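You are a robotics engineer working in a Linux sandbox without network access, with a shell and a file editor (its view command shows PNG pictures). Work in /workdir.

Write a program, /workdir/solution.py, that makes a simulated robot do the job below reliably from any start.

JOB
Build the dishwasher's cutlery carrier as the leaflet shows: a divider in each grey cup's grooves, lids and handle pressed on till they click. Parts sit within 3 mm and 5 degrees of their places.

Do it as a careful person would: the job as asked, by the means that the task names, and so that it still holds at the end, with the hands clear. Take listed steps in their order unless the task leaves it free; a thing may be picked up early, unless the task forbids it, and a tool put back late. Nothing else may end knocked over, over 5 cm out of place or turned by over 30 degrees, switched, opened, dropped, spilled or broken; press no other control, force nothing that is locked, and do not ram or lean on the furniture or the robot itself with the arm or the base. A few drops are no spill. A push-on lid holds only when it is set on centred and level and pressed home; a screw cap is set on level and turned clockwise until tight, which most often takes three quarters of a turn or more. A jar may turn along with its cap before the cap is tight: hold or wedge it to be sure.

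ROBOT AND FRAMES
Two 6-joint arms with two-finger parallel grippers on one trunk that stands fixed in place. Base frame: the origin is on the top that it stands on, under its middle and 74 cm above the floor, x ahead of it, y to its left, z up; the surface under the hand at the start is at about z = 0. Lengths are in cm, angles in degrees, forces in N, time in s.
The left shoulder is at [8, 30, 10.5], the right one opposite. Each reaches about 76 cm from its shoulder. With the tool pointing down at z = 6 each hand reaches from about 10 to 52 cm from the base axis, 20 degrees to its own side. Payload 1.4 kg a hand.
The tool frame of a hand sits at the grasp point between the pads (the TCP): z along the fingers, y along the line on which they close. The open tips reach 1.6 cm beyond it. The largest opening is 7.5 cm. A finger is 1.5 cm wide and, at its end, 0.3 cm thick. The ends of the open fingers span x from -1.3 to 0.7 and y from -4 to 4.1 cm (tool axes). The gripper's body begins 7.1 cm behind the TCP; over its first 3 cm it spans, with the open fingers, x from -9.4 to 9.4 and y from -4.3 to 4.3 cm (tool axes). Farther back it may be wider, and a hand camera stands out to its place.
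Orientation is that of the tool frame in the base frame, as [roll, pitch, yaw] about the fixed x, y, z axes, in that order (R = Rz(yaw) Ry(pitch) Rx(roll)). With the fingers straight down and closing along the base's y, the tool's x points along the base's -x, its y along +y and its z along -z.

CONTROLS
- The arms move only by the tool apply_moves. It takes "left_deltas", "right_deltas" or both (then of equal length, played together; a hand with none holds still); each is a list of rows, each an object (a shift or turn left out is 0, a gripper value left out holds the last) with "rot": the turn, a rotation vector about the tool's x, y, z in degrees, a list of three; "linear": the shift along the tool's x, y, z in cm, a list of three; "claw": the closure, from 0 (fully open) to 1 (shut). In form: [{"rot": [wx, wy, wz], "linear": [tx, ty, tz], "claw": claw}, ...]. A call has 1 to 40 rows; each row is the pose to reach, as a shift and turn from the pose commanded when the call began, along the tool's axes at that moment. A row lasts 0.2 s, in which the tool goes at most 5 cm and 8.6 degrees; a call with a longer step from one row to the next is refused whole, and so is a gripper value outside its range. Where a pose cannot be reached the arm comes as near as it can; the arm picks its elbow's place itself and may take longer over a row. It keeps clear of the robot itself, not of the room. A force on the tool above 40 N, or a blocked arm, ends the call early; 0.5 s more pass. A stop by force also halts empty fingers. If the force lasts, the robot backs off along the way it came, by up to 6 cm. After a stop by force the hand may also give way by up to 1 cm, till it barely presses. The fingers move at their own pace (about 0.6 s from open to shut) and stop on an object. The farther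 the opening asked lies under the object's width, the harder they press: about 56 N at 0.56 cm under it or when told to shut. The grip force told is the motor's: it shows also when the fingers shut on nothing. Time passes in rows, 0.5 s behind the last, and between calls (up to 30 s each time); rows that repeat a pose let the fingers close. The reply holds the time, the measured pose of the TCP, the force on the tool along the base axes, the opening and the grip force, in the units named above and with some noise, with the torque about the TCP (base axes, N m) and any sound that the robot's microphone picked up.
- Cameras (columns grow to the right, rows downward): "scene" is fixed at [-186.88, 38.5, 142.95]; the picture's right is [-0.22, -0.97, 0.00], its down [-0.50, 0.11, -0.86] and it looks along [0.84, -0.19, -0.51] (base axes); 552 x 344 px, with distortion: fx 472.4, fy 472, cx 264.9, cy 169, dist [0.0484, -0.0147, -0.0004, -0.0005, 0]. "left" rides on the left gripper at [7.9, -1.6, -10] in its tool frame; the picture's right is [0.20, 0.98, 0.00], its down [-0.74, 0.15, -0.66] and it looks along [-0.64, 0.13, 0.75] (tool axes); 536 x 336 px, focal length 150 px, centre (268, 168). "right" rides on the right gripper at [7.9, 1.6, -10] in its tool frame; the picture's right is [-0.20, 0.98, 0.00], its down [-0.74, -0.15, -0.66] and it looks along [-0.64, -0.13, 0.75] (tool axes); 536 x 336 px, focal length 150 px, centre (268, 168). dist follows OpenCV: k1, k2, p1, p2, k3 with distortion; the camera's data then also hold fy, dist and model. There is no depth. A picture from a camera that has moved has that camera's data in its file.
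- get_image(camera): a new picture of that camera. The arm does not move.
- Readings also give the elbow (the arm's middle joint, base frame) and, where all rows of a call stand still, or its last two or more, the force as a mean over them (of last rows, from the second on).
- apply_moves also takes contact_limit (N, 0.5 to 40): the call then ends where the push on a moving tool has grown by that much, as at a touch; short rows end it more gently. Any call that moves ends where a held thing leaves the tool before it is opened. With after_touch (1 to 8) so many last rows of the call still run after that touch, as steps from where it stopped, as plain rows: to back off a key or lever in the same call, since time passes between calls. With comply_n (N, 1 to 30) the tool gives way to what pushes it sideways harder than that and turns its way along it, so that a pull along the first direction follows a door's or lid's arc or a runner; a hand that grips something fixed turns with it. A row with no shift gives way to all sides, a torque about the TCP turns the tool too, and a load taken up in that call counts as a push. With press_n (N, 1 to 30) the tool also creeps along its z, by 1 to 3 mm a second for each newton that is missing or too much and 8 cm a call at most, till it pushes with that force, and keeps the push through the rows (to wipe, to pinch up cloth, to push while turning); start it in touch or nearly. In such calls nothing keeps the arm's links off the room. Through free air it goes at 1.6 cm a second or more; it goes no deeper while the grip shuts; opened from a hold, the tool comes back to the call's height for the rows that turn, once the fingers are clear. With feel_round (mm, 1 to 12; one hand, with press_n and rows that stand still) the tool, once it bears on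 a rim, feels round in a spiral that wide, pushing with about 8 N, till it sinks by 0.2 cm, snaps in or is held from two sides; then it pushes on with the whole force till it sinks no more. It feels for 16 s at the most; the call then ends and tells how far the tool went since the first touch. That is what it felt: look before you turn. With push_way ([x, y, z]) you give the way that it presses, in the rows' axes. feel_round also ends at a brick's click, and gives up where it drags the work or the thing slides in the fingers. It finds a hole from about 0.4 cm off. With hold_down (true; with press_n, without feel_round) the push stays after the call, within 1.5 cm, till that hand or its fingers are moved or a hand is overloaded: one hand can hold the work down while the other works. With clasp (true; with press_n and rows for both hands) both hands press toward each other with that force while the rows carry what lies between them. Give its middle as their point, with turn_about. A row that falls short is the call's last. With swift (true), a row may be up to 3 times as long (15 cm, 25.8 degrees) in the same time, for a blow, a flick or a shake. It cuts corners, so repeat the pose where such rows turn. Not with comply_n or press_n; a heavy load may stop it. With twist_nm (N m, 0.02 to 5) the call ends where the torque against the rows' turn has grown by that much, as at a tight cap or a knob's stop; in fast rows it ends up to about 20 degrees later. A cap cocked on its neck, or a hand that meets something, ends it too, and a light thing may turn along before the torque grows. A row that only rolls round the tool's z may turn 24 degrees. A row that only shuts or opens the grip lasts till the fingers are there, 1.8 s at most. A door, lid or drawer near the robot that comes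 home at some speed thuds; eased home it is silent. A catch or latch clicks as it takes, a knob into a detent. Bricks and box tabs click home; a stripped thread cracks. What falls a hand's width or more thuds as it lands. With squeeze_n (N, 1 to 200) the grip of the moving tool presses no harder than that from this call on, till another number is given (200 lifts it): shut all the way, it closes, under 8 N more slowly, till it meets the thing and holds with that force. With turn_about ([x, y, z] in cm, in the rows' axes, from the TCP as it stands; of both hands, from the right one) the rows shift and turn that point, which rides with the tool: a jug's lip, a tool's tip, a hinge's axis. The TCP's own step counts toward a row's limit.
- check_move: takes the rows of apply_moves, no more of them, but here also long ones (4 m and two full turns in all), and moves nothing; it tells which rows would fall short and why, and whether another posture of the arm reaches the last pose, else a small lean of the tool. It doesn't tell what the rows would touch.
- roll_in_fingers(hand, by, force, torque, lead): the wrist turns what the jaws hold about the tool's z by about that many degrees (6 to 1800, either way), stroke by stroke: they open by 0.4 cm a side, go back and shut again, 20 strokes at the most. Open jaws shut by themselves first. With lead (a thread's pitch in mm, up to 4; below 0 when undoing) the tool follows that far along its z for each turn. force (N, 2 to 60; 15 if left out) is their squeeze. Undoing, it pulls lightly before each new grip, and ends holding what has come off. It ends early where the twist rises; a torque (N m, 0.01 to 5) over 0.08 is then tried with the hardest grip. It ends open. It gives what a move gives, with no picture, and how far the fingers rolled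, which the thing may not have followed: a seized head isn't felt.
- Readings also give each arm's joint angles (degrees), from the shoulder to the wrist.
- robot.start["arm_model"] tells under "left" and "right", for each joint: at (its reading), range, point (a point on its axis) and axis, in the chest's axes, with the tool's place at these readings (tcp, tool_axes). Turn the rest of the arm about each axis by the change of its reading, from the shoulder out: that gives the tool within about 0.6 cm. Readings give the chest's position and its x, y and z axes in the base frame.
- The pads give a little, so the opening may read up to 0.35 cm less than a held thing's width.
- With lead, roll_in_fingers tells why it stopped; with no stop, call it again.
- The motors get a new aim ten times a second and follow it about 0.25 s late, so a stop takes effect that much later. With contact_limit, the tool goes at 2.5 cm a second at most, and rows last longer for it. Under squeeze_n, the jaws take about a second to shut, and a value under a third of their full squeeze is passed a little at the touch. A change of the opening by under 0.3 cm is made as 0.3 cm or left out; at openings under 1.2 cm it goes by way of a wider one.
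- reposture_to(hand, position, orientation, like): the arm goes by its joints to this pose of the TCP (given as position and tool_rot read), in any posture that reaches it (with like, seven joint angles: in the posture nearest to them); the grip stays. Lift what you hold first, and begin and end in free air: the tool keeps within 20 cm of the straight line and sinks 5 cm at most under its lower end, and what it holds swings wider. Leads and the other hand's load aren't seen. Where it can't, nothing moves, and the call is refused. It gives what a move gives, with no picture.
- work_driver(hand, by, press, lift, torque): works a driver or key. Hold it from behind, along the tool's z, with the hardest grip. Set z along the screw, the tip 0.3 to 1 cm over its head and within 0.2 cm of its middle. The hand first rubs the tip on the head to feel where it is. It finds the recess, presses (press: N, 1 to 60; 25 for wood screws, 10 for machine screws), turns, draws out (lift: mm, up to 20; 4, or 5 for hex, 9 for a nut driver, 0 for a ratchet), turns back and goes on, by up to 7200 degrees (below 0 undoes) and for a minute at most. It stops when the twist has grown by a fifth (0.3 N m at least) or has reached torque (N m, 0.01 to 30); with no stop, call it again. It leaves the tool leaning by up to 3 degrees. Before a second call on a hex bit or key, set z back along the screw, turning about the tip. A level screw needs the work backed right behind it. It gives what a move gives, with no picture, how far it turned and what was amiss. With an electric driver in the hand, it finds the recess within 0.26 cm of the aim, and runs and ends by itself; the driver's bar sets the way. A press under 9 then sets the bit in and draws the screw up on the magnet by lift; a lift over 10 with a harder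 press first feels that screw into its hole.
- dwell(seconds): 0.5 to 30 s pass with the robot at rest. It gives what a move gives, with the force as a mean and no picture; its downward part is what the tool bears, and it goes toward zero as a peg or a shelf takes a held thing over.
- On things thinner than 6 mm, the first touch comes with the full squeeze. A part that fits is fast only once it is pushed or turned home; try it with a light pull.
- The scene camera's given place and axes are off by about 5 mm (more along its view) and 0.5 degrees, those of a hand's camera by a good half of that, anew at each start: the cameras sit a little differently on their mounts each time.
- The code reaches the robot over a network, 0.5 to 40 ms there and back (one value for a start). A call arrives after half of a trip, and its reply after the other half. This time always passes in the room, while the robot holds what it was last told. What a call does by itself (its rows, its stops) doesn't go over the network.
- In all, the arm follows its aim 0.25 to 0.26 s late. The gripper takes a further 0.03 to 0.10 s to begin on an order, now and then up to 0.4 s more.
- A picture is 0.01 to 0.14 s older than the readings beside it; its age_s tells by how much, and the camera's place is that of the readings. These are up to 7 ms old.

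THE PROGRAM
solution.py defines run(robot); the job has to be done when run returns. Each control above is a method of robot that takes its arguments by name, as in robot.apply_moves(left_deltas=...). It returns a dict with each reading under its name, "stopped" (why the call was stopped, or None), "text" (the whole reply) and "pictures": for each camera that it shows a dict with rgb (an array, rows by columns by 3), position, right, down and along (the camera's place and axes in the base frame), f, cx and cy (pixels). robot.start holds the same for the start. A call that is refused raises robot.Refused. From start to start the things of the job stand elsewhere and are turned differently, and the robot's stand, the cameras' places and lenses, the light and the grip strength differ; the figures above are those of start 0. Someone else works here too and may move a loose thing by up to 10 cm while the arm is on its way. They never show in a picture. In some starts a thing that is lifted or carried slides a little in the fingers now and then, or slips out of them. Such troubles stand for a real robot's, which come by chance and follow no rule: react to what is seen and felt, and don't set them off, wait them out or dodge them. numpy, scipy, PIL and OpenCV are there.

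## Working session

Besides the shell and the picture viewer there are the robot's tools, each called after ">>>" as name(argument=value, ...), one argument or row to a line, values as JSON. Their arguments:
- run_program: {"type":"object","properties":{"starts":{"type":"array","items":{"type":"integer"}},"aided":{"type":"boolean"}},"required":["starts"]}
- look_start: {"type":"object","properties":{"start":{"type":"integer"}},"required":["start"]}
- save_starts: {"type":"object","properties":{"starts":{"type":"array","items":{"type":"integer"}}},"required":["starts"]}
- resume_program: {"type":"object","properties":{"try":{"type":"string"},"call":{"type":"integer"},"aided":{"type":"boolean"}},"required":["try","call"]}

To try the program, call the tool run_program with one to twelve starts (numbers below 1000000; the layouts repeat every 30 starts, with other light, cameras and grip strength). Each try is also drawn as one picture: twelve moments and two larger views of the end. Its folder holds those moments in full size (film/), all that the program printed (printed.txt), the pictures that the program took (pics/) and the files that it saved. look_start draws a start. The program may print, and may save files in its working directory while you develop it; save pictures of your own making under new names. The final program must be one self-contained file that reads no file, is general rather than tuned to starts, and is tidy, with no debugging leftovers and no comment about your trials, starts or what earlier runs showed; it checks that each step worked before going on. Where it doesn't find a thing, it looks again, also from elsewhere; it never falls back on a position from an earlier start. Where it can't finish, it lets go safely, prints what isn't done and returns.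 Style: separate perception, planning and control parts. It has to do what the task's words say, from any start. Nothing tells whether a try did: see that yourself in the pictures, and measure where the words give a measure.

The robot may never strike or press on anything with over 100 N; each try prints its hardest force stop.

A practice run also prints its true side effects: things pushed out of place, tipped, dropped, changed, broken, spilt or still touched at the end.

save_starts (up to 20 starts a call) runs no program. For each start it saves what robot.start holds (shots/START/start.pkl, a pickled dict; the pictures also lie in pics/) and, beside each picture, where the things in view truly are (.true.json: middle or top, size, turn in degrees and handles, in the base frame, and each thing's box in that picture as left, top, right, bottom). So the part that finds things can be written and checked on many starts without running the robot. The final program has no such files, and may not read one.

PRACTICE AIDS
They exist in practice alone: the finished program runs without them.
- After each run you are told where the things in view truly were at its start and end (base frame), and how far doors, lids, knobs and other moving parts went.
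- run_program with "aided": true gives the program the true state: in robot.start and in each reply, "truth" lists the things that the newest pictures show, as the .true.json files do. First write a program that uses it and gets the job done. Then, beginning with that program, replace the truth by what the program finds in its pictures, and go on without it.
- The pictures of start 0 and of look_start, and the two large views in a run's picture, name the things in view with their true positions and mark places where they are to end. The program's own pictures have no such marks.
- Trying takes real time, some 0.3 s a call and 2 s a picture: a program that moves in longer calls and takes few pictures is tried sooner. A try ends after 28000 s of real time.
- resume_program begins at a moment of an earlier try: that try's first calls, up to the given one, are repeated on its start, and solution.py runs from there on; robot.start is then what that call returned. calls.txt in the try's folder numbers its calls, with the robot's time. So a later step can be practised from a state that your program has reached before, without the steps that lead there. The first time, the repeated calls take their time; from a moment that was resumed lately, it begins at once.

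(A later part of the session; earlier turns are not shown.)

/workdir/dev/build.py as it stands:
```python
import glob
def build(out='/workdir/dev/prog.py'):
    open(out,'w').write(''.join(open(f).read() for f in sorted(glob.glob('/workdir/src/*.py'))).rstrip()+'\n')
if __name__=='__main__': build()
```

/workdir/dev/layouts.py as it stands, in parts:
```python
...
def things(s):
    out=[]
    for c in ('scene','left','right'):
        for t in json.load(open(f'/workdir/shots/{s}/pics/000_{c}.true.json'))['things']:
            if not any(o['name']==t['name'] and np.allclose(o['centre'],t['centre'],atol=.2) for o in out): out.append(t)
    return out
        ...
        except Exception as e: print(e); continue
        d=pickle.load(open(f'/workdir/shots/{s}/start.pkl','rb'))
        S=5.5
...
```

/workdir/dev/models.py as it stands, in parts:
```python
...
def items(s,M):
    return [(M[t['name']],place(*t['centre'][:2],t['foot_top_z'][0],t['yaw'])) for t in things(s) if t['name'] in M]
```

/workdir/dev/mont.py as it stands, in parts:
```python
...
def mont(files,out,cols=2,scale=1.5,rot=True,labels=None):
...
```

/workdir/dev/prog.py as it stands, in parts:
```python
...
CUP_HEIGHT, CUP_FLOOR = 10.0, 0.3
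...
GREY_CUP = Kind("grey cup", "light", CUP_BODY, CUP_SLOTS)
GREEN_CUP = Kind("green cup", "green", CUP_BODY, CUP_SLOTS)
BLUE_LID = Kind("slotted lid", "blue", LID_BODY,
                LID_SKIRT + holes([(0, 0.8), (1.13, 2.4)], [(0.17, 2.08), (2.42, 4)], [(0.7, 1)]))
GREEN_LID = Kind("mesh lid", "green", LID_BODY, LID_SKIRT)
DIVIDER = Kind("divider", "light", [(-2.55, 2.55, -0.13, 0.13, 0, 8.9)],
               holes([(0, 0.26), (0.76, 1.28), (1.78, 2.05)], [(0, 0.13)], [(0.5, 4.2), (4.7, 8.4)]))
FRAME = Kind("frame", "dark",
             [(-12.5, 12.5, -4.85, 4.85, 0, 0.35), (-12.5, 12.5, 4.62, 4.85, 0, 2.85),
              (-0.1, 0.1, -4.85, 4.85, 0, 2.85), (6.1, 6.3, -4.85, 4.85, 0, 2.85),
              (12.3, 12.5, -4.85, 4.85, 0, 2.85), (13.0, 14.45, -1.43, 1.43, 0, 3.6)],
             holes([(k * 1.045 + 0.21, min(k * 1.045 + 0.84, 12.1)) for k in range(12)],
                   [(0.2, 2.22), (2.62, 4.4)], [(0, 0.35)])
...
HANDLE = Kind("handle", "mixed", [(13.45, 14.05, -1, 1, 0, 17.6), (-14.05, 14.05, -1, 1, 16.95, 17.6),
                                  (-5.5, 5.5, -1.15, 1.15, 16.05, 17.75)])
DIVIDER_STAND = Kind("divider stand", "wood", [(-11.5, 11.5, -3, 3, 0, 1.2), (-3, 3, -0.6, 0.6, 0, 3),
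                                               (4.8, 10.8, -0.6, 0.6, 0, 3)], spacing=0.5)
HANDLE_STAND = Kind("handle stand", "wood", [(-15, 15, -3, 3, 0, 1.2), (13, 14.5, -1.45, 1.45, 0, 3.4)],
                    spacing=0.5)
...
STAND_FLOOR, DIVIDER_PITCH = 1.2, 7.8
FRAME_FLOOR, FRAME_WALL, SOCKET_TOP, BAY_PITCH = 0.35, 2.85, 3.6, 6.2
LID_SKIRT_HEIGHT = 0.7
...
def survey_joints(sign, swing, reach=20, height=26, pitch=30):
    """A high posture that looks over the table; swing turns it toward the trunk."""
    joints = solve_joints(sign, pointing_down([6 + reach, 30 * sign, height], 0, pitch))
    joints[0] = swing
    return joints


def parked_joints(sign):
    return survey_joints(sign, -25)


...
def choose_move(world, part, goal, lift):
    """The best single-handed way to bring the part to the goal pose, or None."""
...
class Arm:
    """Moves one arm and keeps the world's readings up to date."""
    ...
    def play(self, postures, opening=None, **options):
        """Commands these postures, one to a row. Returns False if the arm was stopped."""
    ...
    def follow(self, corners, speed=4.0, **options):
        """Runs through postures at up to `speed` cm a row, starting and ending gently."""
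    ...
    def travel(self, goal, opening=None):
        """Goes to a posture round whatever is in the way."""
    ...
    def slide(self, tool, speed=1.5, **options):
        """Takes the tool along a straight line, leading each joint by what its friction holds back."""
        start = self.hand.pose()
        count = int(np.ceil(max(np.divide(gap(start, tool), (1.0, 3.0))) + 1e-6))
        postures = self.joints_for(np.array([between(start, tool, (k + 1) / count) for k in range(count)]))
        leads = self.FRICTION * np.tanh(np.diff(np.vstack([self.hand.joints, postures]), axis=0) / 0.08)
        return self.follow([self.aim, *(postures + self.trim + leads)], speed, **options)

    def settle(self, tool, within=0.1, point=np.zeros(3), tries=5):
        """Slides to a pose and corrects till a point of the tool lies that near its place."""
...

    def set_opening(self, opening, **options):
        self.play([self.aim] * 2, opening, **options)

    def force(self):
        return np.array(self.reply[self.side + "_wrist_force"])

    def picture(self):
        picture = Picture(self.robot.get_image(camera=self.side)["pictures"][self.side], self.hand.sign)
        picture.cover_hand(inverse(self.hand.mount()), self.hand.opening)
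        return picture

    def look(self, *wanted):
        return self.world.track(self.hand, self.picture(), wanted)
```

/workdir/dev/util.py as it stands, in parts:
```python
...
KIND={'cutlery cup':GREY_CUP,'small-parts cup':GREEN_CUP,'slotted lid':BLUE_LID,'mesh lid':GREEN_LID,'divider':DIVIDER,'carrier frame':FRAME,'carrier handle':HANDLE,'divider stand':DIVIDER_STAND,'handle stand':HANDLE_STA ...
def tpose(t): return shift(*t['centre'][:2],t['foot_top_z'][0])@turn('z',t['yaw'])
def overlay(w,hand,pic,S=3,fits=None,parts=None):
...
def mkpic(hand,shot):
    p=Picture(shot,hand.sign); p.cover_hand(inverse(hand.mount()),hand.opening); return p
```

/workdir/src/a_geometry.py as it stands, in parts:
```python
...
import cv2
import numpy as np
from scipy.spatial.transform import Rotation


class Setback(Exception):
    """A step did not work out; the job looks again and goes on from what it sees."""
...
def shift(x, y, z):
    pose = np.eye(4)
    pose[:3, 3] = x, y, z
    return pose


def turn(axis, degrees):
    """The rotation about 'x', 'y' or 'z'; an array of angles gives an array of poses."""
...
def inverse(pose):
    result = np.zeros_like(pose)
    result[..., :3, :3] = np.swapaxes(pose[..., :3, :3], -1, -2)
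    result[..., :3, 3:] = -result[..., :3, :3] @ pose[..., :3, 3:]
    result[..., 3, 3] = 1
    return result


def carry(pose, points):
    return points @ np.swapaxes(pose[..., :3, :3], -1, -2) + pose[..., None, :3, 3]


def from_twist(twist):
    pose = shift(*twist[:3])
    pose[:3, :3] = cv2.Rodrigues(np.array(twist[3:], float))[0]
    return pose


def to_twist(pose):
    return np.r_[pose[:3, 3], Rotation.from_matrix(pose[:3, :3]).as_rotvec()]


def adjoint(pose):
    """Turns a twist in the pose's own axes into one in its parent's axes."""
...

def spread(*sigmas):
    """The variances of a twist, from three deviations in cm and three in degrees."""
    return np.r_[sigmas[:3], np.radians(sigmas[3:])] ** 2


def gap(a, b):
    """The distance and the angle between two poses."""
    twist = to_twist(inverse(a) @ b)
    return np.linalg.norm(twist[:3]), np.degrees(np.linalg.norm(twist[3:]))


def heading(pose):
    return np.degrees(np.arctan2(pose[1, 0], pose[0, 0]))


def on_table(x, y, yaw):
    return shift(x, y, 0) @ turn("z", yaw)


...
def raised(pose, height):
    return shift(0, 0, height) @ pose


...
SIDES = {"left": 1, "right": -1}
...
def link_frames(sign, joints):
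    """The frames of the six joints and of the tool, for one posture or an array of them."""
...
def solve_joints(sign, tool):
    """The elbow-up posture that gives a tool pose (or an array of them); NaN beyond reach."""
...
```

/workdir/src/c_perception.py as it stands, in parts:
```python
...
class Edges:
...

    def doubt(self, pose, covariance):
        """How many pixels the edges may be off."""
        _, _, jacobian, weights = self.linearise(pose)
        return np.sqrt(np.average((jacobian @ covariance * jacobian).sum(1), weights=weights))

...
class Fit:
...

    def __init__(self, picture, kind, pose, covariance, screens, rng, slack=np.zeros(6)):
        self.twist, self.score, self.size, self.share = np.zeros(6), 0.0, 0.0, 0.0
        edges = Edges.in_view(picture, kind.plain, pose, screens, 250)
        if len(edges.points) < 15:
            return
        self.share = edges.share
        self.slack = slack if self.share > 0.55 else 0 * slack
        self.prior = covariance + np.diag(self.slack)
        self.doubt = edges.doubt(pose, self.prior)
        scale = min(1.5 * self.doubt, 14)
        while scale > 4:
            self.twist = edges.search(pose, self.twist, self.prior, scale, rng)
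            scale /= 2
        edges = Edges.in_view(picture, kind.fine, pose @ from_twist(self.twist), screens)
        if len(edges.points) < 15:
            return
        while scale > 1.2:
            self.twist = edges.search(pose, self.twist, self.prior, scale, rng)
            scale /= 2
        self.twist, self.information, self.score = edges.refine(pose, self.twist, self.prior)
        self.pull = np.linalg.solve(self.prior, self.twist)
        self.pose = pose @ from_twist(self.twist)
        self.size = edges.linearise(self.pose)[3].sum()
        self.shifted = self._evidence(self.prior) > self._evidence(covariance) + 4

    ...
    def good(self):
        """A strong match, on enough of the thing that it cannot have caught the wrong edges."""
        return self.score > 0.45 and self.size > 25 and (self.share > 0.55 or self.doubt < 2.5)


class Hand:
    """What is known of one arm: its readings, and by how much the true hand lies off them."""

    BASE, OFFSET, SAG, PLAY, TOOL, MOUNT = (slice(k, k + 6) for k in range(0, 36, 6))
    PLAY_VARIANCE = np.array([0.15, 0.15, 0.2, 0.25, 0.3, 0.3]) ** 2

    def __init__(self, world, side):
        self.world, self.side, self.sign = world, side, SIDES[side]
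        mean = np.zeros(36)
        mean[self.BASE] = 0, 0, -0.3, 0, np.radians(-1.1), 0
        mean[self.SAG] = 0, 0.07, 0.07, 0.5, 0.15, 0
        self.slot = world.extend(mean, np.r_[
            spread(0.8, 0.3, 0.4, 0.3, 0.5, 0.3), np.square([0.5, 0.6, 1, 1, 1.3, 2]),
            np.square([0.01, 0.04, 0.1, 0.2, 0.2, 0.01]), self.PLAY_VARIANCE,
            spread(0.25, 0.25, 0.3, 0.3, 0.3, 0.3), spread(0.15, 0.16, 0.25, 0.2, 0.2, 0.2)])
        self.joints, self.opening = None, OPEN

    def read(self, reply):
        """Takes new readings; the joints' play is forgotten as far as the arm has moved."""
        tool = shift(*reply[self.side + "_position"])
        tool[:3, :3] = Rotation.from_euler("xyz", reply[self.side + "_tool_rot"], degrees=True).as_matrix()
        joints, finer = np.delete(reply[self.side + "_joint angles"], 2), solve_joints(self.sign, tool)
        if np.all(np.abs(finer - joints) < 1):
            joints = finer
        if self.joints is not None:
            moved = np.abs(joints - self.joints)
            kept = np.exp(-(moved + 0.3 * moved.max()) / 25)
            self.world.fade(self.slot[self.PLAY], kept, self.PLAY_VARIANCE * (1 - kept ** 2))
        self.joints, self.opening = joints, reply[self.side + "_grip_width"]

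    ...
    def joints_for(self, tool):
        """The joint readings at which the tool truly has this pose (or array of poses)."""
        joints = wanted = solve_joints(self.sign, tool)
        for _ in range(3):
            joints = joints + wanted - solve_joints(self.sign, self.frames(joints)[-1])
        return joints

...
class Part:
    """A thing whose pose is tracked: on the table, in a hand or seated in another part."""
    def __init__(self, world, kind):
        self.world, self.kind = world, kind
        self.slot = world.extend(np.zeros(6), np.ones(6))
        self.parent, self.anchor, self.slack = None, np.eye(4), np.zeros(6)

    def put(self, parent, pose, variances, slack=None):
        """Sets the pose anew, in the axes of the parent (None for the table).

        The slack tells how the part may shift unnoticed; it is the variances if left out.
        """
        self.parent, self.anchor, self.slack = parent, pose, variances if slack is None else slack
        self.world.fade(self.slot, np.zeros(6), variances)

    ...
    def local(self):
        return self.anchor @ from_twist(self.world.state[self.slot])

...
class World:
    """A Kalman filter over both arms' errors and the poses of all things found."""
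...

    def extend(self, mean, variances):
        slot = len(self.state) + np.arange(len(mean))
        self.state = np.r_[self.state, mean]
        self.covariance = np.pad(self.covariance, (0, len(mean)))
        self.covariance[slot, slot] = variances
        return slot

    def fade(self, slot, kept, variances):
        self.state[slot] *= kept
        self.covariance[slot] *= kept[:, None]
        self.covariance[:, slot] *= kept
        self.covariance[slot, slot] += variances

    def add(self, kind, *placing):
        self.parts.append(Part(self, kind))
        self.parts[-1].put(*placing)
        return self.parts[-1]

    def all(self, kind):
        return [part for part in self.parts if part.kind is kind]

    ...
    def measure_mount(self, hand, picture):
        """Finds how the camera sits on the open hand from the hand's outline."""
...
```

View /workdir/dev/lay0.png

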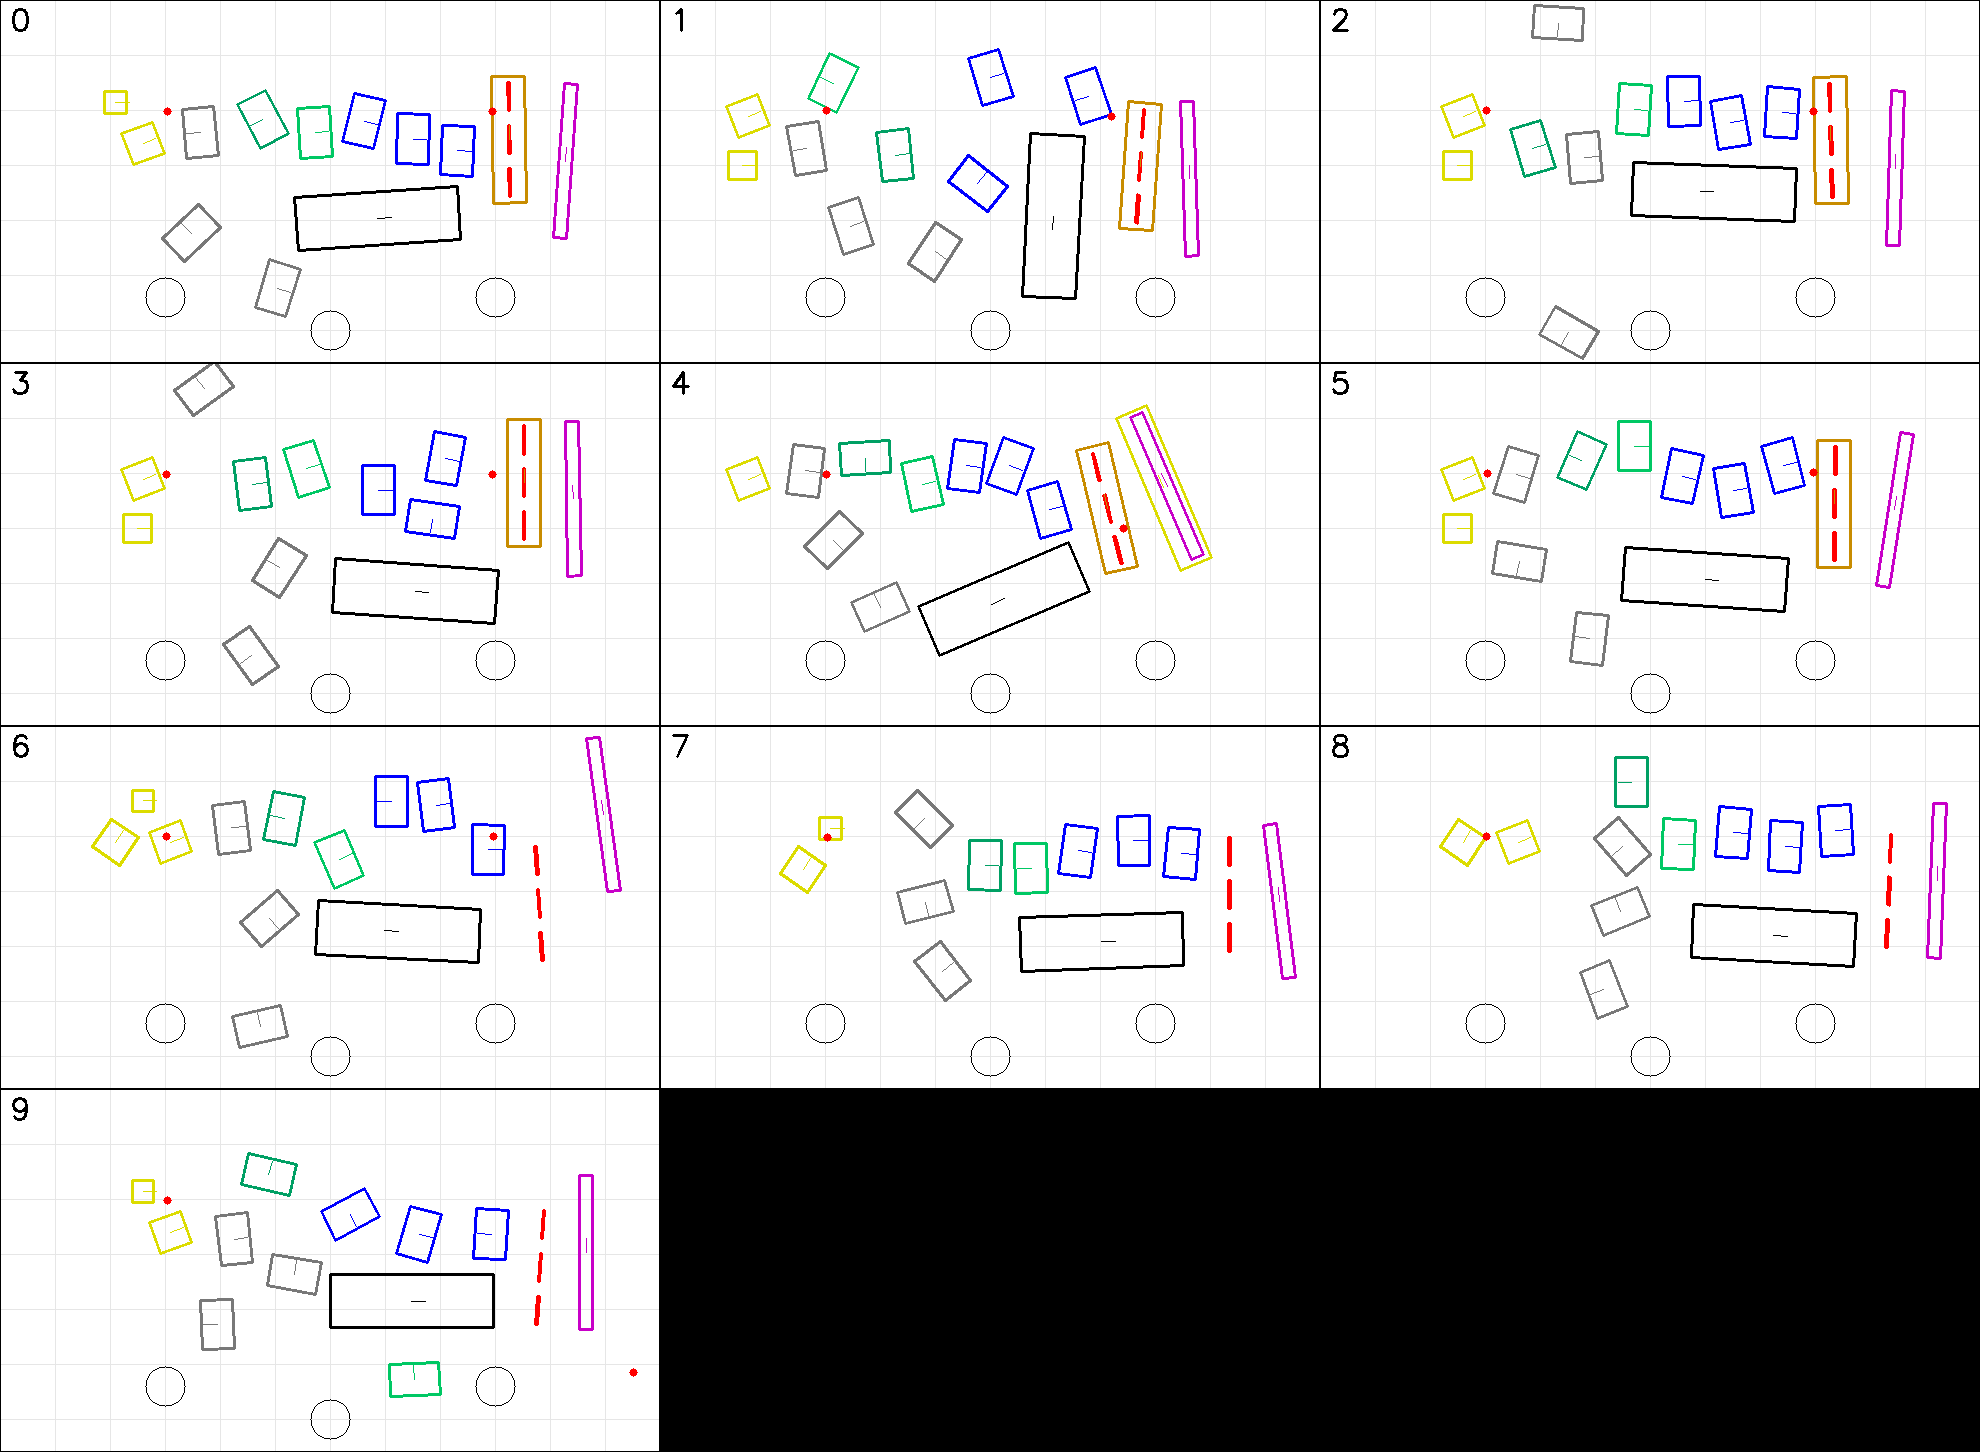

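View /workdir/start0/pics/000_scene.png

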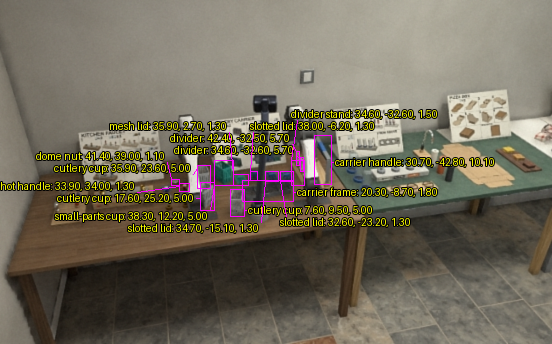

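```bash
cd /workdir; python3 - <<'E'
import re
p='src/a_geometry.py'; s=open(p).read()
s=s.replace('''def spread(*sigmas):
    """The variances of a twist, from three deviations in cm and three in degrees."""
    return np.r_[sigmas[:3], np.radians(sigmas[3:])] ** 2
''','''def spread(*sigmas, about=np.eye(4)):
    """The covariance of a twist, from three deviations in cm and three in degrees along a pose's axes."""
    return adjoint(about) * np.r_[sigmas[:3], np.radians(sigmas[3:])] ** 2 @ adjoint(about).T
''')
s=s.replace("import numpy as np\n","import numpy as np\nfrom scipy.linalg import block_diag\n")
open(p,'w').write(s)
p='src/c_perception.py'; s=open(p).read()
s=s.replace("slack=np.zeros(6)):","slack):").replace("self.prior = covariance + np.diag(self.slack)","self.prior = covariance + self.slack")
s=s.replace('''world.extend(mean, np.r_[
            spread(0.8, 0.3, 0.4, 0.3, 0.5, 0.3), np.square([0.5, 0.6, 1, 1, 1.3, 2]),
            np.square([0.01, 0.04, 0.1, 0.2, 0.2, 0.01]), self.PLAY_VARIANCE,
            spread(0.25, 0.25, 0.3, 0.3, 0.3, 0.3), spread(0.15, 0.16, 0.25, 0.2, 0.2, 0.2)])''','''world.extend(mean, block_diag(
            spread(0.8, 0.3, 0.4, 0.3, 0.5, 0.3), np.diag([0.5, 0.6, 1, 1, 1.3, 2]) ** 2,
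            np.diag([0.01, 0.04, 0.1, 0.2, 0.2, 0.01]) ** 2, self.PLAY_COVARIANCE,
            spread(0.25, 0.25, 0.3, 0.3, 0.3, 0.3), spread(0.15, 0.16, 0.25, 0.2, 0.2, 0.2)))''')
s=s.replace("PLAY_VARIANCE = np.array([0.15, 0.15, 0.2, 0.25, 0.3, 0.3]) ** 2","PLAY_COVARIANCE = np.diag([0.15, 0.15, 0.2, 0.25, 0.3, 0.3]) ** 2").replace("self.PLAY_VARIANCE * (1","self.PLAY_COVARIANCE * (1")
s=s.replace("world.extend(np.zeros(6), np.ones(6))","world.extend(np.zeros(6), np.eye(6))").replace("None, np.eye(4), np.zeros(6)","None, np.eye(4), np.zeros((6, 6))")
s=s.replace('''    def extend(self, mean, variances):
        slot = len(self.state) + np.arange(len(mean))
        self.state = np.r_[self.state, mean]
        self.covariance = np.pad(self.covariance, (0, len(mean)))
        self.covariance[slot, slot] = variances
        return slot
''','''    def extend(self, mean, covariance):
        self.state, self.covariance = np.r_[self.state, mean], block_diag(self.covariance, covariance)
        return np.arange(len(self.state))[-len(mean):]
''')
s=s.replace("self.covariance[slot, slot] += variances","self.covariance[np.ix_(slot, slot)] += covariance").replace("variances","covariance")
open(p,'w').write(s)
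E
cat > src/g_job.py <<'E'
# ======================================================================================
# The job
# ======================================================================================

LOOSE = spread(0.3, 0.3, 0.02, 0.05, 0.05, 3)


class Seat:
    """A place in the carrier: what goes there, into which part, and how deep it slides in."""

    def __init__(self, kind, parent, pose, depth, play):
        self.kind, self.parent, self.local, self.depth, self.play = kind, parent, pose, depth, play
        self.part = None

    def pose(self):
        return self.parent.pose() @ self.local


class Builder:
    def __init__(self, robot):
        self.world = World()
        self.arms = {side: Arm(robot, self.world, side) for side in SIDES}

    def note(self, *words):
        pass

    def survey(self):
        views = []
        for arm in self.arms.values():
            arm.rise()
        for arm in self.arms.values():
            swings = [-45, 0, 45, 85] if arm.hand.sign > 0 else [-70, -30, 10, 50, 85]
            for count, swing in enumerate(swings):
                arm.follow([arm.aim, survey_joints(arm.hand.sign, swing)])
                picture = arm.picture()
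                if count < 2:
                    self.world.measure_mount(arm.hand, picture)
                self.explore(arm, picture)
            arm.follow([arm.aim, parked_joints(arm.hand.sign)])

    def explore(self, arm, picture):
        self.world.track(arm.hand, picture)

    def use(self, hand):
        """The arm of that hand, the other one having made way."""
        for arm in self.arms.values():
            parked = parked_joints(arm.hand.sign)
            if arm.hand is not hand and np.abs(arm.hand.joints - parked).max() > 5:
                arm.travel(parked)
        return self.arms[hand.side]

    def take(self, arm, part, grip, lift):
        hand = arm.hand
        arm.travel(arm.joints_for(raised(part.pose() @ grip.pose, 4.5)), grip.opening)
        if not arm.look(part)[part].good():
            raise Setback(f"the {part.kind.name} is not where it was")
        arm.slide(raised(part.pose() @ grip.pose, 2.7))
        arm.look(part)
        arm.settle(part.pose() @ grip.pose, 0.2)
        arm.look(part)
        arm.grip()
        self.note("width", hand.opening)
        if not grip.width - 0.4 < hand.opening < grip.width + 0.3:
            raise Setback(f"missed the {part.kind.name}")
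        off = to_twist(inverse(hand.pose()) @ part.pose() @ grip.pose) * [1, 0, 1, 0, 1, 0]
        part.put(hand, from_twist(off) @ inverse(grip.pose), spread(0.15, 0.04, 0.15, 0.5, 1.5, 0.5, about=grip.pose),
                 spread(0.2, 0.01, 0.4, 0.1, 4, 0.1, about=grip.pose))
        arm.slide(raised(hand.pose(), lift))
        arm.look(part)

    def seat(self, arm, part, seat, flip):
        hand = arm.hand

        def tool(height):
            return raised(seat.pose() @ turn("z", flip), height) @ inverse(part.local())

        foot = part.local()[:3, 3]
        arm.travel(arm.joints_for(tool(seat.depth + 1.8)))
        arm.look(part, seat.parent)
        arm.settle(tool(seat.depth + 0.6), 0.15, foot)
        arm.look(part, seat.parent)
        arm.settle(tool(seat.depth + 0.3), 0.05, foot)
        arm.look(part, seat.parent)
        arm.slide(tool(seat.depth - 0.6), 0.5, contact_limit=8)
        arm.look(part, seat.parent)
        arm.slide(tool(-0.3), 1.0, contact_limit=12)
        arm.look(part, seat.parent)
        self.note("left to go", (inverse(seat.pose()) @ part.pose())[:3, 3])
        part.put(seat.parent, seat.local, seat.play, spread(0, 0, 0, 0, 0, 0))
        seat.part = part

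    def fill(self, seat):
        moves = [(choose_move(self.world, part, seat.pose(), seat.depth + 1.8), part)
                 for part in self.world.all(seat.kind) if part not in self.done]
        move, part = min(((m, p) for m, p in moves if m), key=lambda pair: pair[0].cost)
        self.note(part.kind.name, move.hand.side, "pitch", move.grip.pitch, "cost", move.cost)
        arm = self.use(move.hand)
        self.take(arm, part, move.grip, 3.0)
        self.seat(arm, part, seat, move.flip)
        arm.set_opening(move.grip.opening)
        arm.slide(raised(arm.hand.pose(), 4))
        arm.look(part)
        self.done.append(part)

    def seats(self):
        frame, = self.world.all(FRAME)
        way = np.sign(frame.pose()[1, 0])
        cups = [Seat(kind, frame, shift(way * BAY_PITCH * bay, 0, FRAME_FLOOR), FRAME_WALL - FRAME_FLOOR,
                     spread(0.06, 0.07, 0.02, 0.1, 0.1, 0.6))
                for kind, bay in ((GREY_CUP, 1.5), (GREY_CUP, 0.5), (GREY_CUP, -0.5), (GREEN_CUP, -1.5))]
        yield from cups
        for cup in cups[:3]:
            yield Seat(DIVIDER, cup.part, shift(0, 0, CUP_FLOOR), CUP_HEIGHT - CUP_FLOOR, spread(0.03, 0.03, 0.02, 0.2, 0.2, 0.5))
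        for cup, kind in zip(cups, [BLUE_LID] * 3 + [GREEN_LID]):
            yield Seat(kind, cup.part, shift(0, 0, CUP_HEIGHT - LID_SKIRT_HEIGHT), LID_SKIRT_HEIGHT, spread(0.03, 0.03, 0.02, 0.2, 0.2, 0.3))
        yield Seat(HANDLE, frame, shift(0, 0, FRAME_FLOOR), SOCKET_TOP - FRAME_FLOOR, spread(0.08, 0.08, 0.03, 1.5, 0.1, 0.3))

E
python3 - <<'E'
p='/workdir/src/f_control.py'; s=open(p).read()
s=s.replace('''    def set_opening(self''','''    def rise(self):
        """Takes the gripper's body straight up from where it starts, then draws the arm in."""
        start, body = link_frames(self.hand.sign, self.aim)[-1], shift(-3, 0, -8)
        outward = turn("z", -self.hand.sign * self.aim[0])
        postures = []
        for share in np.linspace(0.1, 1, 10):
            pose = raised(start @ body, share * max(34 - (start @ body)[2, 3], 0))
            pose[:3, :3] = (outward @ turn("y", -35 * share) @ inverse(outward) @ pose)[:3, :3]
            postures.append(solve_joints(self.hand.sign, pose @ inverse(body)))
        self.follow([self.aim, *postures, survey_joints(self.hand.sign, self.aim[0])])

    def grip(self):
        self.play([self.aim], 0, squeeze_n=40)

    def set_opening(self''')
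open(p,'w').write(s)
E
cat > dev/harness.py <<'E'
"""development harness: logs every call, can seed the world from the truth, checkpoints for resume"""
from util import *
import prog, json, traceback
from layouts import things
class Tap:
    def __init__(s,robot): s.r=robot; s.start=robot.start; s.Refused=robot.Refused; s.n=0; s.t=robot.start.get('t',0); s.last=None; s.truth=robot.start.get('truth')
    def __getattr__(s,name):
        f=getattr(s.r,name)
        def g(**kw):
            s.n+=1; rep=f(**kw); s.last=rep
            if 't' in rep: s.t=rep['t']
            if 'truth' in rep: s.truth=rep['truth']
            if name!='get_image':
                side='left' if 'left_deltas' in kw else 'right'
                extra=[l for l in rep['text'].split('\n') if not l.startswith(('t:','left_','right_','chest'))]
                rows=kw.get(side+'_deltas',[])
                if CFG.get('calls'): out(f"   #{s.n} t={s.t:.1f} {side[0]} rows={len(rows)}",{k:v for k,v in kw.items() if 'deltas' not in k},np.array(rep[side+'_position']),'F',np.array(rep[side+'_wrist_force']),'w',rep[side+'_grip_width'],' | '.join(extra)[:300])
                LOG.append(dict(kind='move',n=s.n,kw=kw,rep={k:v for k,v in rep.items() if k!='pictures'}))
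            return rep
        return g
LOG=[]; CFG={}; FILE=[None]
def out(*a):
    if FILE[0] is None: FILE[0]=open('trace.txt','w')
    print(*[('%.2f'%x if isinstance(x,float) else x) for x in a],file=FILE[0],flush=True)
def startno(): return int(os.getcwd().split('start')[-1].split('_')[0])
def tlist(truth): return truth['things'] if isinstance(truth,dict) else (truth or [])
def truth_of(part,truth):
    c=carry(part.pose(),((part.kind.fine.low+part.kind.fine.high)/2)[None])[0]
    T=[t for t in tlist(truth) if KIND.get(t['name']) is part.kind]
    if not T: return None,c
    t=min(T,key=lambda t:np.linalg.norm(t['centre']-c)); return t,c
def pname(p): return p.kind.name.replace(' ','_')+str(p.world.all(p.kind).index(p))
def snapshot(w): return dict(state=w.state.copy(),cov=np.float32(w.covariance),joints={k:(h.joints,h.opening) for k,h in w.hands.items()},
    parts=[(p.kind.name,p.slot,None if p.parent is None else p.parent.side if isinstance(p.parent,Hand) else w.parts.index(p.parent) if p.parent in w.parts else None,p.anchor,p.slack) for p in w.parts])
KINDS={k.name:k for k in vars(prog).values() if isinstance(k,Kind)}
def restore(d):
    w=World()
    for name,slot,par,anchor,slack in d['parts']:
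        p=Part(w,KINDS[name]); p.slot,p.anchor,p.slack=slot,anchor,slack; w.parts.append(p)
    for p,e in zip(w.parts,d['parts']): p.parent=None if e[2] is None else w.hands[e[2]] if isinstance(e[2],str) else w.parts[e[2]]
    w.state=d['state'].copy(); w.covariance=np.float64(d['cov'])+1e-10*np.eye(len(w.state))
    for k,h in w.hands.items(): h.joints,h.opening=d['joints'][k]
    return w
def patch(tap):
    pic0=Arm.picture; track0=World.track
    def picture(s):
        p=pic0(s); k=sum(e['kind']=='pic' for e in LOG); p.k=k
        LOG.append(dict(kind='pic',k=k,n=tap.n,t=tap.t,h=s.side,pic=tap.last['pictures'][s.side],truth=tap.last.get('truth'),before=snapshot(s.world),tag=''))
        return p
    def track(s,hand,pic,wanted=(),**kw):
        T0=hand.pose(); fits=track0(s,hand,pic,wanted,**kw)
        e=[e for e in LOG if e['kind']=='pic'][pic.k]; e['after']=snapshot(s); e['after']['cov']=None; e['wanted']=[s.parts.index(p) for p in wanted if p in s.parts]
        txt=''
        for p in wanted:
            f=fits[p]; txt+=f" {pname(p)}:{f.score:.2f}/{f.size:.0f}/{f.share:.2f}{'' if f.good() else ' BAD'}{' SHIFTED' if getattr(f,'shifted',0) else ''}"
            t,c=truth_of(p,e['truth'])
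            if t and CFG.get('err',1): txt+=f" e={c-t['centre']} {((heading(p.pose())-t['yaw']+90)%180-90):.1f} tilt {np.degrees(np.arccos(min(1,p.pose()[2,2]))):.1f}/{t['tilt']}"
        out(f"  pic{pic.k} #{tap.n} t={tap.t:.1f} {hand.side[0]} jump %.2f %.2f"%gap(T0,hand.pose()),txt,'others',' '.join('%.2f'%f.score for p,f in fits.items() if p not in wanted))
        return fits
    Arm.picture=picture; World.track=track
    Builder.note=lambda s,*a: out(f'[{tap.t:.1f} #{tap.n}]',*a)
class Pk(pickle.Pickler):
    def persistent_id(s,o): return ('kind',o.name) if isinstance(o,Kind) else ('tap',) if isinstance(o,Tap) else None
def checkpoint(b,tap,tag=''):
    with open(f'ck_{tap.n}.pkl','wb') as f: Pk(f).dump(b)
    out('CHECKPOINT',tap.n,tag)
def load_checkpoint(path,tap):
    u=pickle.Unpickler(open(path,'rb')); u.persistent_load=lambda i: KINDS[i[1]] if i[0]=='kind' else tap
    return u.load()
def seed(w,s,noise=.3):
    rng=np.random.default_rng(0)
    for t in things(s%30):
        if t['name'] in KIND and t['name']!='divider': w.add(KIND[t['name']],None,tpose(t)@on_table(*rng.normal(0,noise,2),rng.normal(0,3*noise)),spread(.4,.4,.02,.05,.05,2),LOOSE)
    D=[t for t in things(s%30) if t['name']=='divider']
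    if not w.all(DIVIDER_STAND): w.add(DIVIDER_STAND,None,on_table(*np.mean([t['centre'][:2] for t in D],0),D[0]['yaw']),spread(.4,.4,.02,.05,.05,2),LOOSE)
    for k in (-1,0,1): w.add(DIVIDER,w.all(DIVIDER_STAND)[0],shift(k*DIVIDER_PITCH,0,STAND_FLOOR),spread(.08,.05,.02,1,.3,.5))
    if not w.all(HANDLE_STAND): w.add(HANDLE_STAND,None,shift(0,0,-1.2)@w.all(HANDLE)[0].pose(),spread(.4,.4,.02,.05,.05,2),LOOSE)
    w.all(HANDLE)[0].put(w.all(HANDLE_STAND)[0],shift(0,0,STAND_FLOOR),spread(.1,.1,.02,1,.1,.4))
def save():
    pickle.dump(LOG,open('log.pkl','wb'))
def guarded(f,robot):
    tap=Tap(robot); patch(tap); t0=time.time()
    try: f(tap)
    except Exception: out(traceback.format_exc()); print(traceback.format_exc()[-600:])
    finally: save(); print('calls',tap.n,'sim',tap.t,'real %.0f cpu %.0f'%(time.time()-t0,time.process_time()))
E
cat > dev/view.py <<'E'
"""view.py RUN 'indices' [cols] [scale] [crop x0,y0,x1,y1] ; overlay of the tracked models"""
from harness import *
def load(run):
    import glob
    return [e for e in pickle.load(open(glob.glob(f'/workdir/runs/{run}*/log.pkl')[0],'rb')) if e['kind']=='pic']
def world_of(e,which='after'):
    d=dict(e.get(which) or e['before'])
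    if d['cov'] is None: d['cov']=np.eye(len(d['state']))
    return restore(d)
if __name__=='__main__':
    P=load(sys.argv[1]); idx=eval(sys.argv[2]); cols=int(sys.argv[3]) if len(sys.argv)>3 else 2; S=int(sys.argv[4]) if len(sys.argv)>4 else 2
    crop=eval(sys.argv[5]) if len(sys.argv)>5 else None; mode=sys.argv[6] if len(sys.argv)>6 else 'o'
    ims=[];labs=[]
    for i in idx:
        e=P[i]; w=world_of(e); h=w.hands[e['h']]; pic=mkpic(h,e['pic'])
        for m in mode:
            im=overlay(w,h,pic,S) if m=='o' else cv2.resize(np.ascontiguousarray((255*(pic.rgb[...,::-1]/255.)**.8).astype(np.uint8)),None,fx=S,fy=S,interpolation=cv2.INTER_CUBIC)
            if crop: im=im[crop[1]*S:crop[3]*S,crop[0]*S:crop[2]*S]
            ims.append(im); labs.append(f"{i} t={e['t']}")
    mont(ims,'/workdir/dev/m.png',cols,1,rot=False,labels=labs)
E
cat > solution.py <<'E'
import sys; sys.path.insert(0,'/workdir/dev')
from harness import *
CFG['calls']=1
def main(tap):
    b=Builder(tap); seed(b.world,startno()); b.done=[]
    b.survey(); checkpoint(b,tap)
    for k,seat in enumerate(b.seats()):
        if k>=2: break
        b.fill(seat)
def run(robot): guarded(main,robot)
E
python3 dev/build.py; cat > dev/t_plan.py <<'E'
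from harness import *
for s in eval(sys.argv[1]):
    class R: start=pickle.load(open(f'/workdir/shots/{s}/start.pkl','rb'))
    b=Builder(R); seed(b.world,s,0); b.done=[]; txt=''; t0=time.time()
    for seat in b.seats():
        ps=[p for p in b.world.all(seat.kind) if p not in b.done]
        if not ps: txt+=' none'; seat.part=b.world.add(seat.kind,seat.parent,seat.local,seat.play); b.done.append(seat.part); continue
        moves=[(choose_move(b.world,p,seat.pose(),seat.depth+1.8),p) for p in ps]
        m,p=min(moves,key=lambda x:x[0].cost if x[0] else 99)
        txt+=' %s'%(f'{m.hand.side[0]}{m.grip.pitch:+d}/{m.cost:.1f}' if m else '--------').ljust(9)
        p.put(seat.parent,seat.local,seat.play); seat.part=p; b.done.append(p)
    print('%2d'%s,txt,'%.0fs'%(time.time()-t0),flush=True)
E
cd dev; python3 t_plan.py 'range(30)'
```

```text
 0  r+17/1.8  r+36/3.7  l+17/2.3  l+24/2.5  r+24/2.4  r+24/2.6  r+24/3.2  r+10/3.7  r+10/3.7  r+10/3.8  r+10/4.2  r+30/3.5  1s
 1  l+17/1.5  l+17/2.0  l+17/2.9  l+24/2.9  --------  --------  r+24/3.3  r+10/4.6  r+10/4.1  r+30/6.3  l+36/6.6  r+30/5.0  1s
 2  l+17/2.0  l+24/2.6  l+24/3.7  l+30/3.2  r+24/2.5  r+24/2.7  r+24/3.5  r+10/3.8  r+10/3.8  r+10/4.0  r+17/4.5  r+30/3.9  1s
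 3  r+17/1.8  l+17/2.2  l+30/3.1  --------  r+17/2.8  r+24/3.4  --------  r+10/4.0  r+17/4.7  --------  l+36/5.5  r+30/5.3  1s
 4  l+17/1.9  l+17/2.2  l+17/2.5  l+17/1.7  r+24/2.6  r+24/2.7  r+24/3.3  l+17/3.5  l+10/3.7  r+10/3.9  l+17/3.8  r+30/3.7  1s
 5  l+17/1.8  r+17/1.8  l+24/3.3  l+43/5.8  r+24/2.3  r+24/2.5  r+24/3.0  r+10/3.7  r+10/3.7  r+10/3.8  l+30/5.4  r+30/3.2  1s
 6  l+17/1.9  r+17/2.1  l+24/2.7  r+30/3.9  r+24/2.6  r+24/2.9  r+24/4.1  r+10/3.7  r+10/3.9  r+10/4.1  r+10/4.4  r+36/4.3  1s
 7  l+17/1.8  l+24/2.1  r+24/3.1  r+10/3.1  r+24/3.2  r+30/5.5  --------  r+10/3.7  r+10/4.0  r+10/4.9  --------  --------  1s
 8  l+17/2.0  r+17/2.3  --------  --------  r+24/3.2  --------  --------  r+10/3.8  r+10/4.1  r+10/5.1  --------  --------  1s
 9  l+17/1.9  l+17/2.2  r+30/3.4  --------  r+24/2.7  r+24/3.5  --------  r+10/3.6  r+10/3.8  r+0/6.5   r+10/5.0  r+30/4.9  1s
10  r+17/2.3  r+10/3.2  --------  r+17/2.1  --------  --------  --------  r+10/4.2  r+10/5.4  r+10/5.2  r+10/4.3  --------  1s
11  l+17/1.9  r+17/2.2  l+30/3.6  l+24/3.0  r+24/2.4  r+24/2.6  r+24/2.9  r+10/3.7  r+10/3.7  r+10/3.7  r+10/4.2  r+30/3.2  1s
12  r+17/1.8  r+17/2.1  r+17/2.3  r+17/1.8  --------  --------  --------  r+10/4.1  r+10/4.5  r+10/4.6  r+10/4.1  --------  1s
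13  r+30/2.8  r+36/3.7  l+24/1.8  l+17/1.7  r+30/2.8  r+24/2.7  r+24/3.1  l+10/3.4  r+10/3.9  r+10/4.1  l+17/3.6  r+30/3.5  2s
14  l+17/2.0  l+17/2.7  l+24/3.7  l+30/3.2  r+24/2.2  r+17/2.2  r+24/2.6  r+10/3.7  r+10/3.7  r+10/3.9  r+17/4.3  r+30/3.2  2s
15  r+17/2.0  r+24/2.5  l+36/3.6  r+24/3.7  r+24/2.7  r+24/3.1  r+36/5.6  r+10/3.8  r+10/3.9  r+0/5.9   r+10/4.2  r+36/4.9  1s
16  l+17/1.7  l+17/2.0  r+30/3.4  l+24/3.1  r+24/2.4  r+24/2.5  r+17/5.2  l+17/3.6  r+10/3.6  l+17/3.9  l+24/4.4  r+30/3.4  2s
17  l+17/1.6  l+17/1.9  r+36/3.9  l+36/3.1  r+24/2.8  r+24/3.7  --------  r+10/3.8  r+10/3.9  r+10/4.2  r+10/5.6  r+30/5.6  1s
18  l+17/1.8  l+17/2.0  r+17/2.1  l+17/2.5  r+30/3.2  r+24/3.3  r+24/3.3  l+10/3.9  r+17/4.1  r+10/4.0  l+17/4.4  r+30/3.6  1s
19  r+17/2.5  l+30/3.0  r+36/4.7  r+17/5.1  r+24/3.1  r+30/5.2  --------  r+10/3.8  r+10/4.0  r+10/4.6  --------  --------  1s
20  r+24/1.8  l+17/2.3  l+17/3.5  l+24/2.4  r+24/2.1  r+17/2.3  --------  r+10/3.6  r+0/5.8   --------  r+10/4.1  r+30/2.9  2s
21  r+17/2.0  l+30/2.3  r+17/2.9  r+24/3.0  r+30/4.4  --------  --------  r+10/4.0  r+10/4.3  r+10/5.1  r+30/8.3  --------  1s
22  r+17/2.0  r+10/2.3  r+17/3.8  r+17/1.7  --------  --------  --------  r+10/4.0  r+10/4.8  --------  r+10/4.4  --------  1s
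23  r+30/3.1  l+17/1.7  l+17/1.9  l+17/2.6  r+30/3.1  r+24/3.2  --------  l+10/3.5  r+10/4.0  r+10/4.0  l+17/4.3  r+30/3.8  2s
24  r+17/1.6  r+17/1.7  r+17/3.3  r+17/2.2  --------  --------  --------  r+10/4.1  r+10/4.7  r+10/4.7  r+10/4.2  --------  1s
25  r+17/2.2  r+10/2.2  l+36/4.1  r+24/3.7  r+24/3.2  r+30/4.7  --------  r+10/3.8  r+10/4.0  r+10/4.3  r+10/5.6  r+36/7.6  1s
26  r+17/1.8  r+17/2.1  --------  r+17/1.8  --------  --------  --------  r+10/4.3  r+10/5.5  r+10/4.8  r+10/4.1  --------  1s
27  r+17/1.7  l+30/2.8  l+36/4.5  r+17/3.4  r+24/3.2  r+36/6.9  --------  r+10/3.7  r+10/4.0  r+10/4.7  --------  --------  1s
28  l+17/1.8  l+24/2.2  r+24/3.4  r+17/1.9  r+24/3.4  --------  --------  r+10/3.9  r+10/4.1  r+10/4.6  r+10/5.0  --------  1s
29  l+17/1.6  r+17/1.7  l+36/2.8  r+17/3.0  r+24/3.4  --------  --------  r+10/3.6  r+10/3.8  r+10/4.7  r+10/5.8  --------  1s
```

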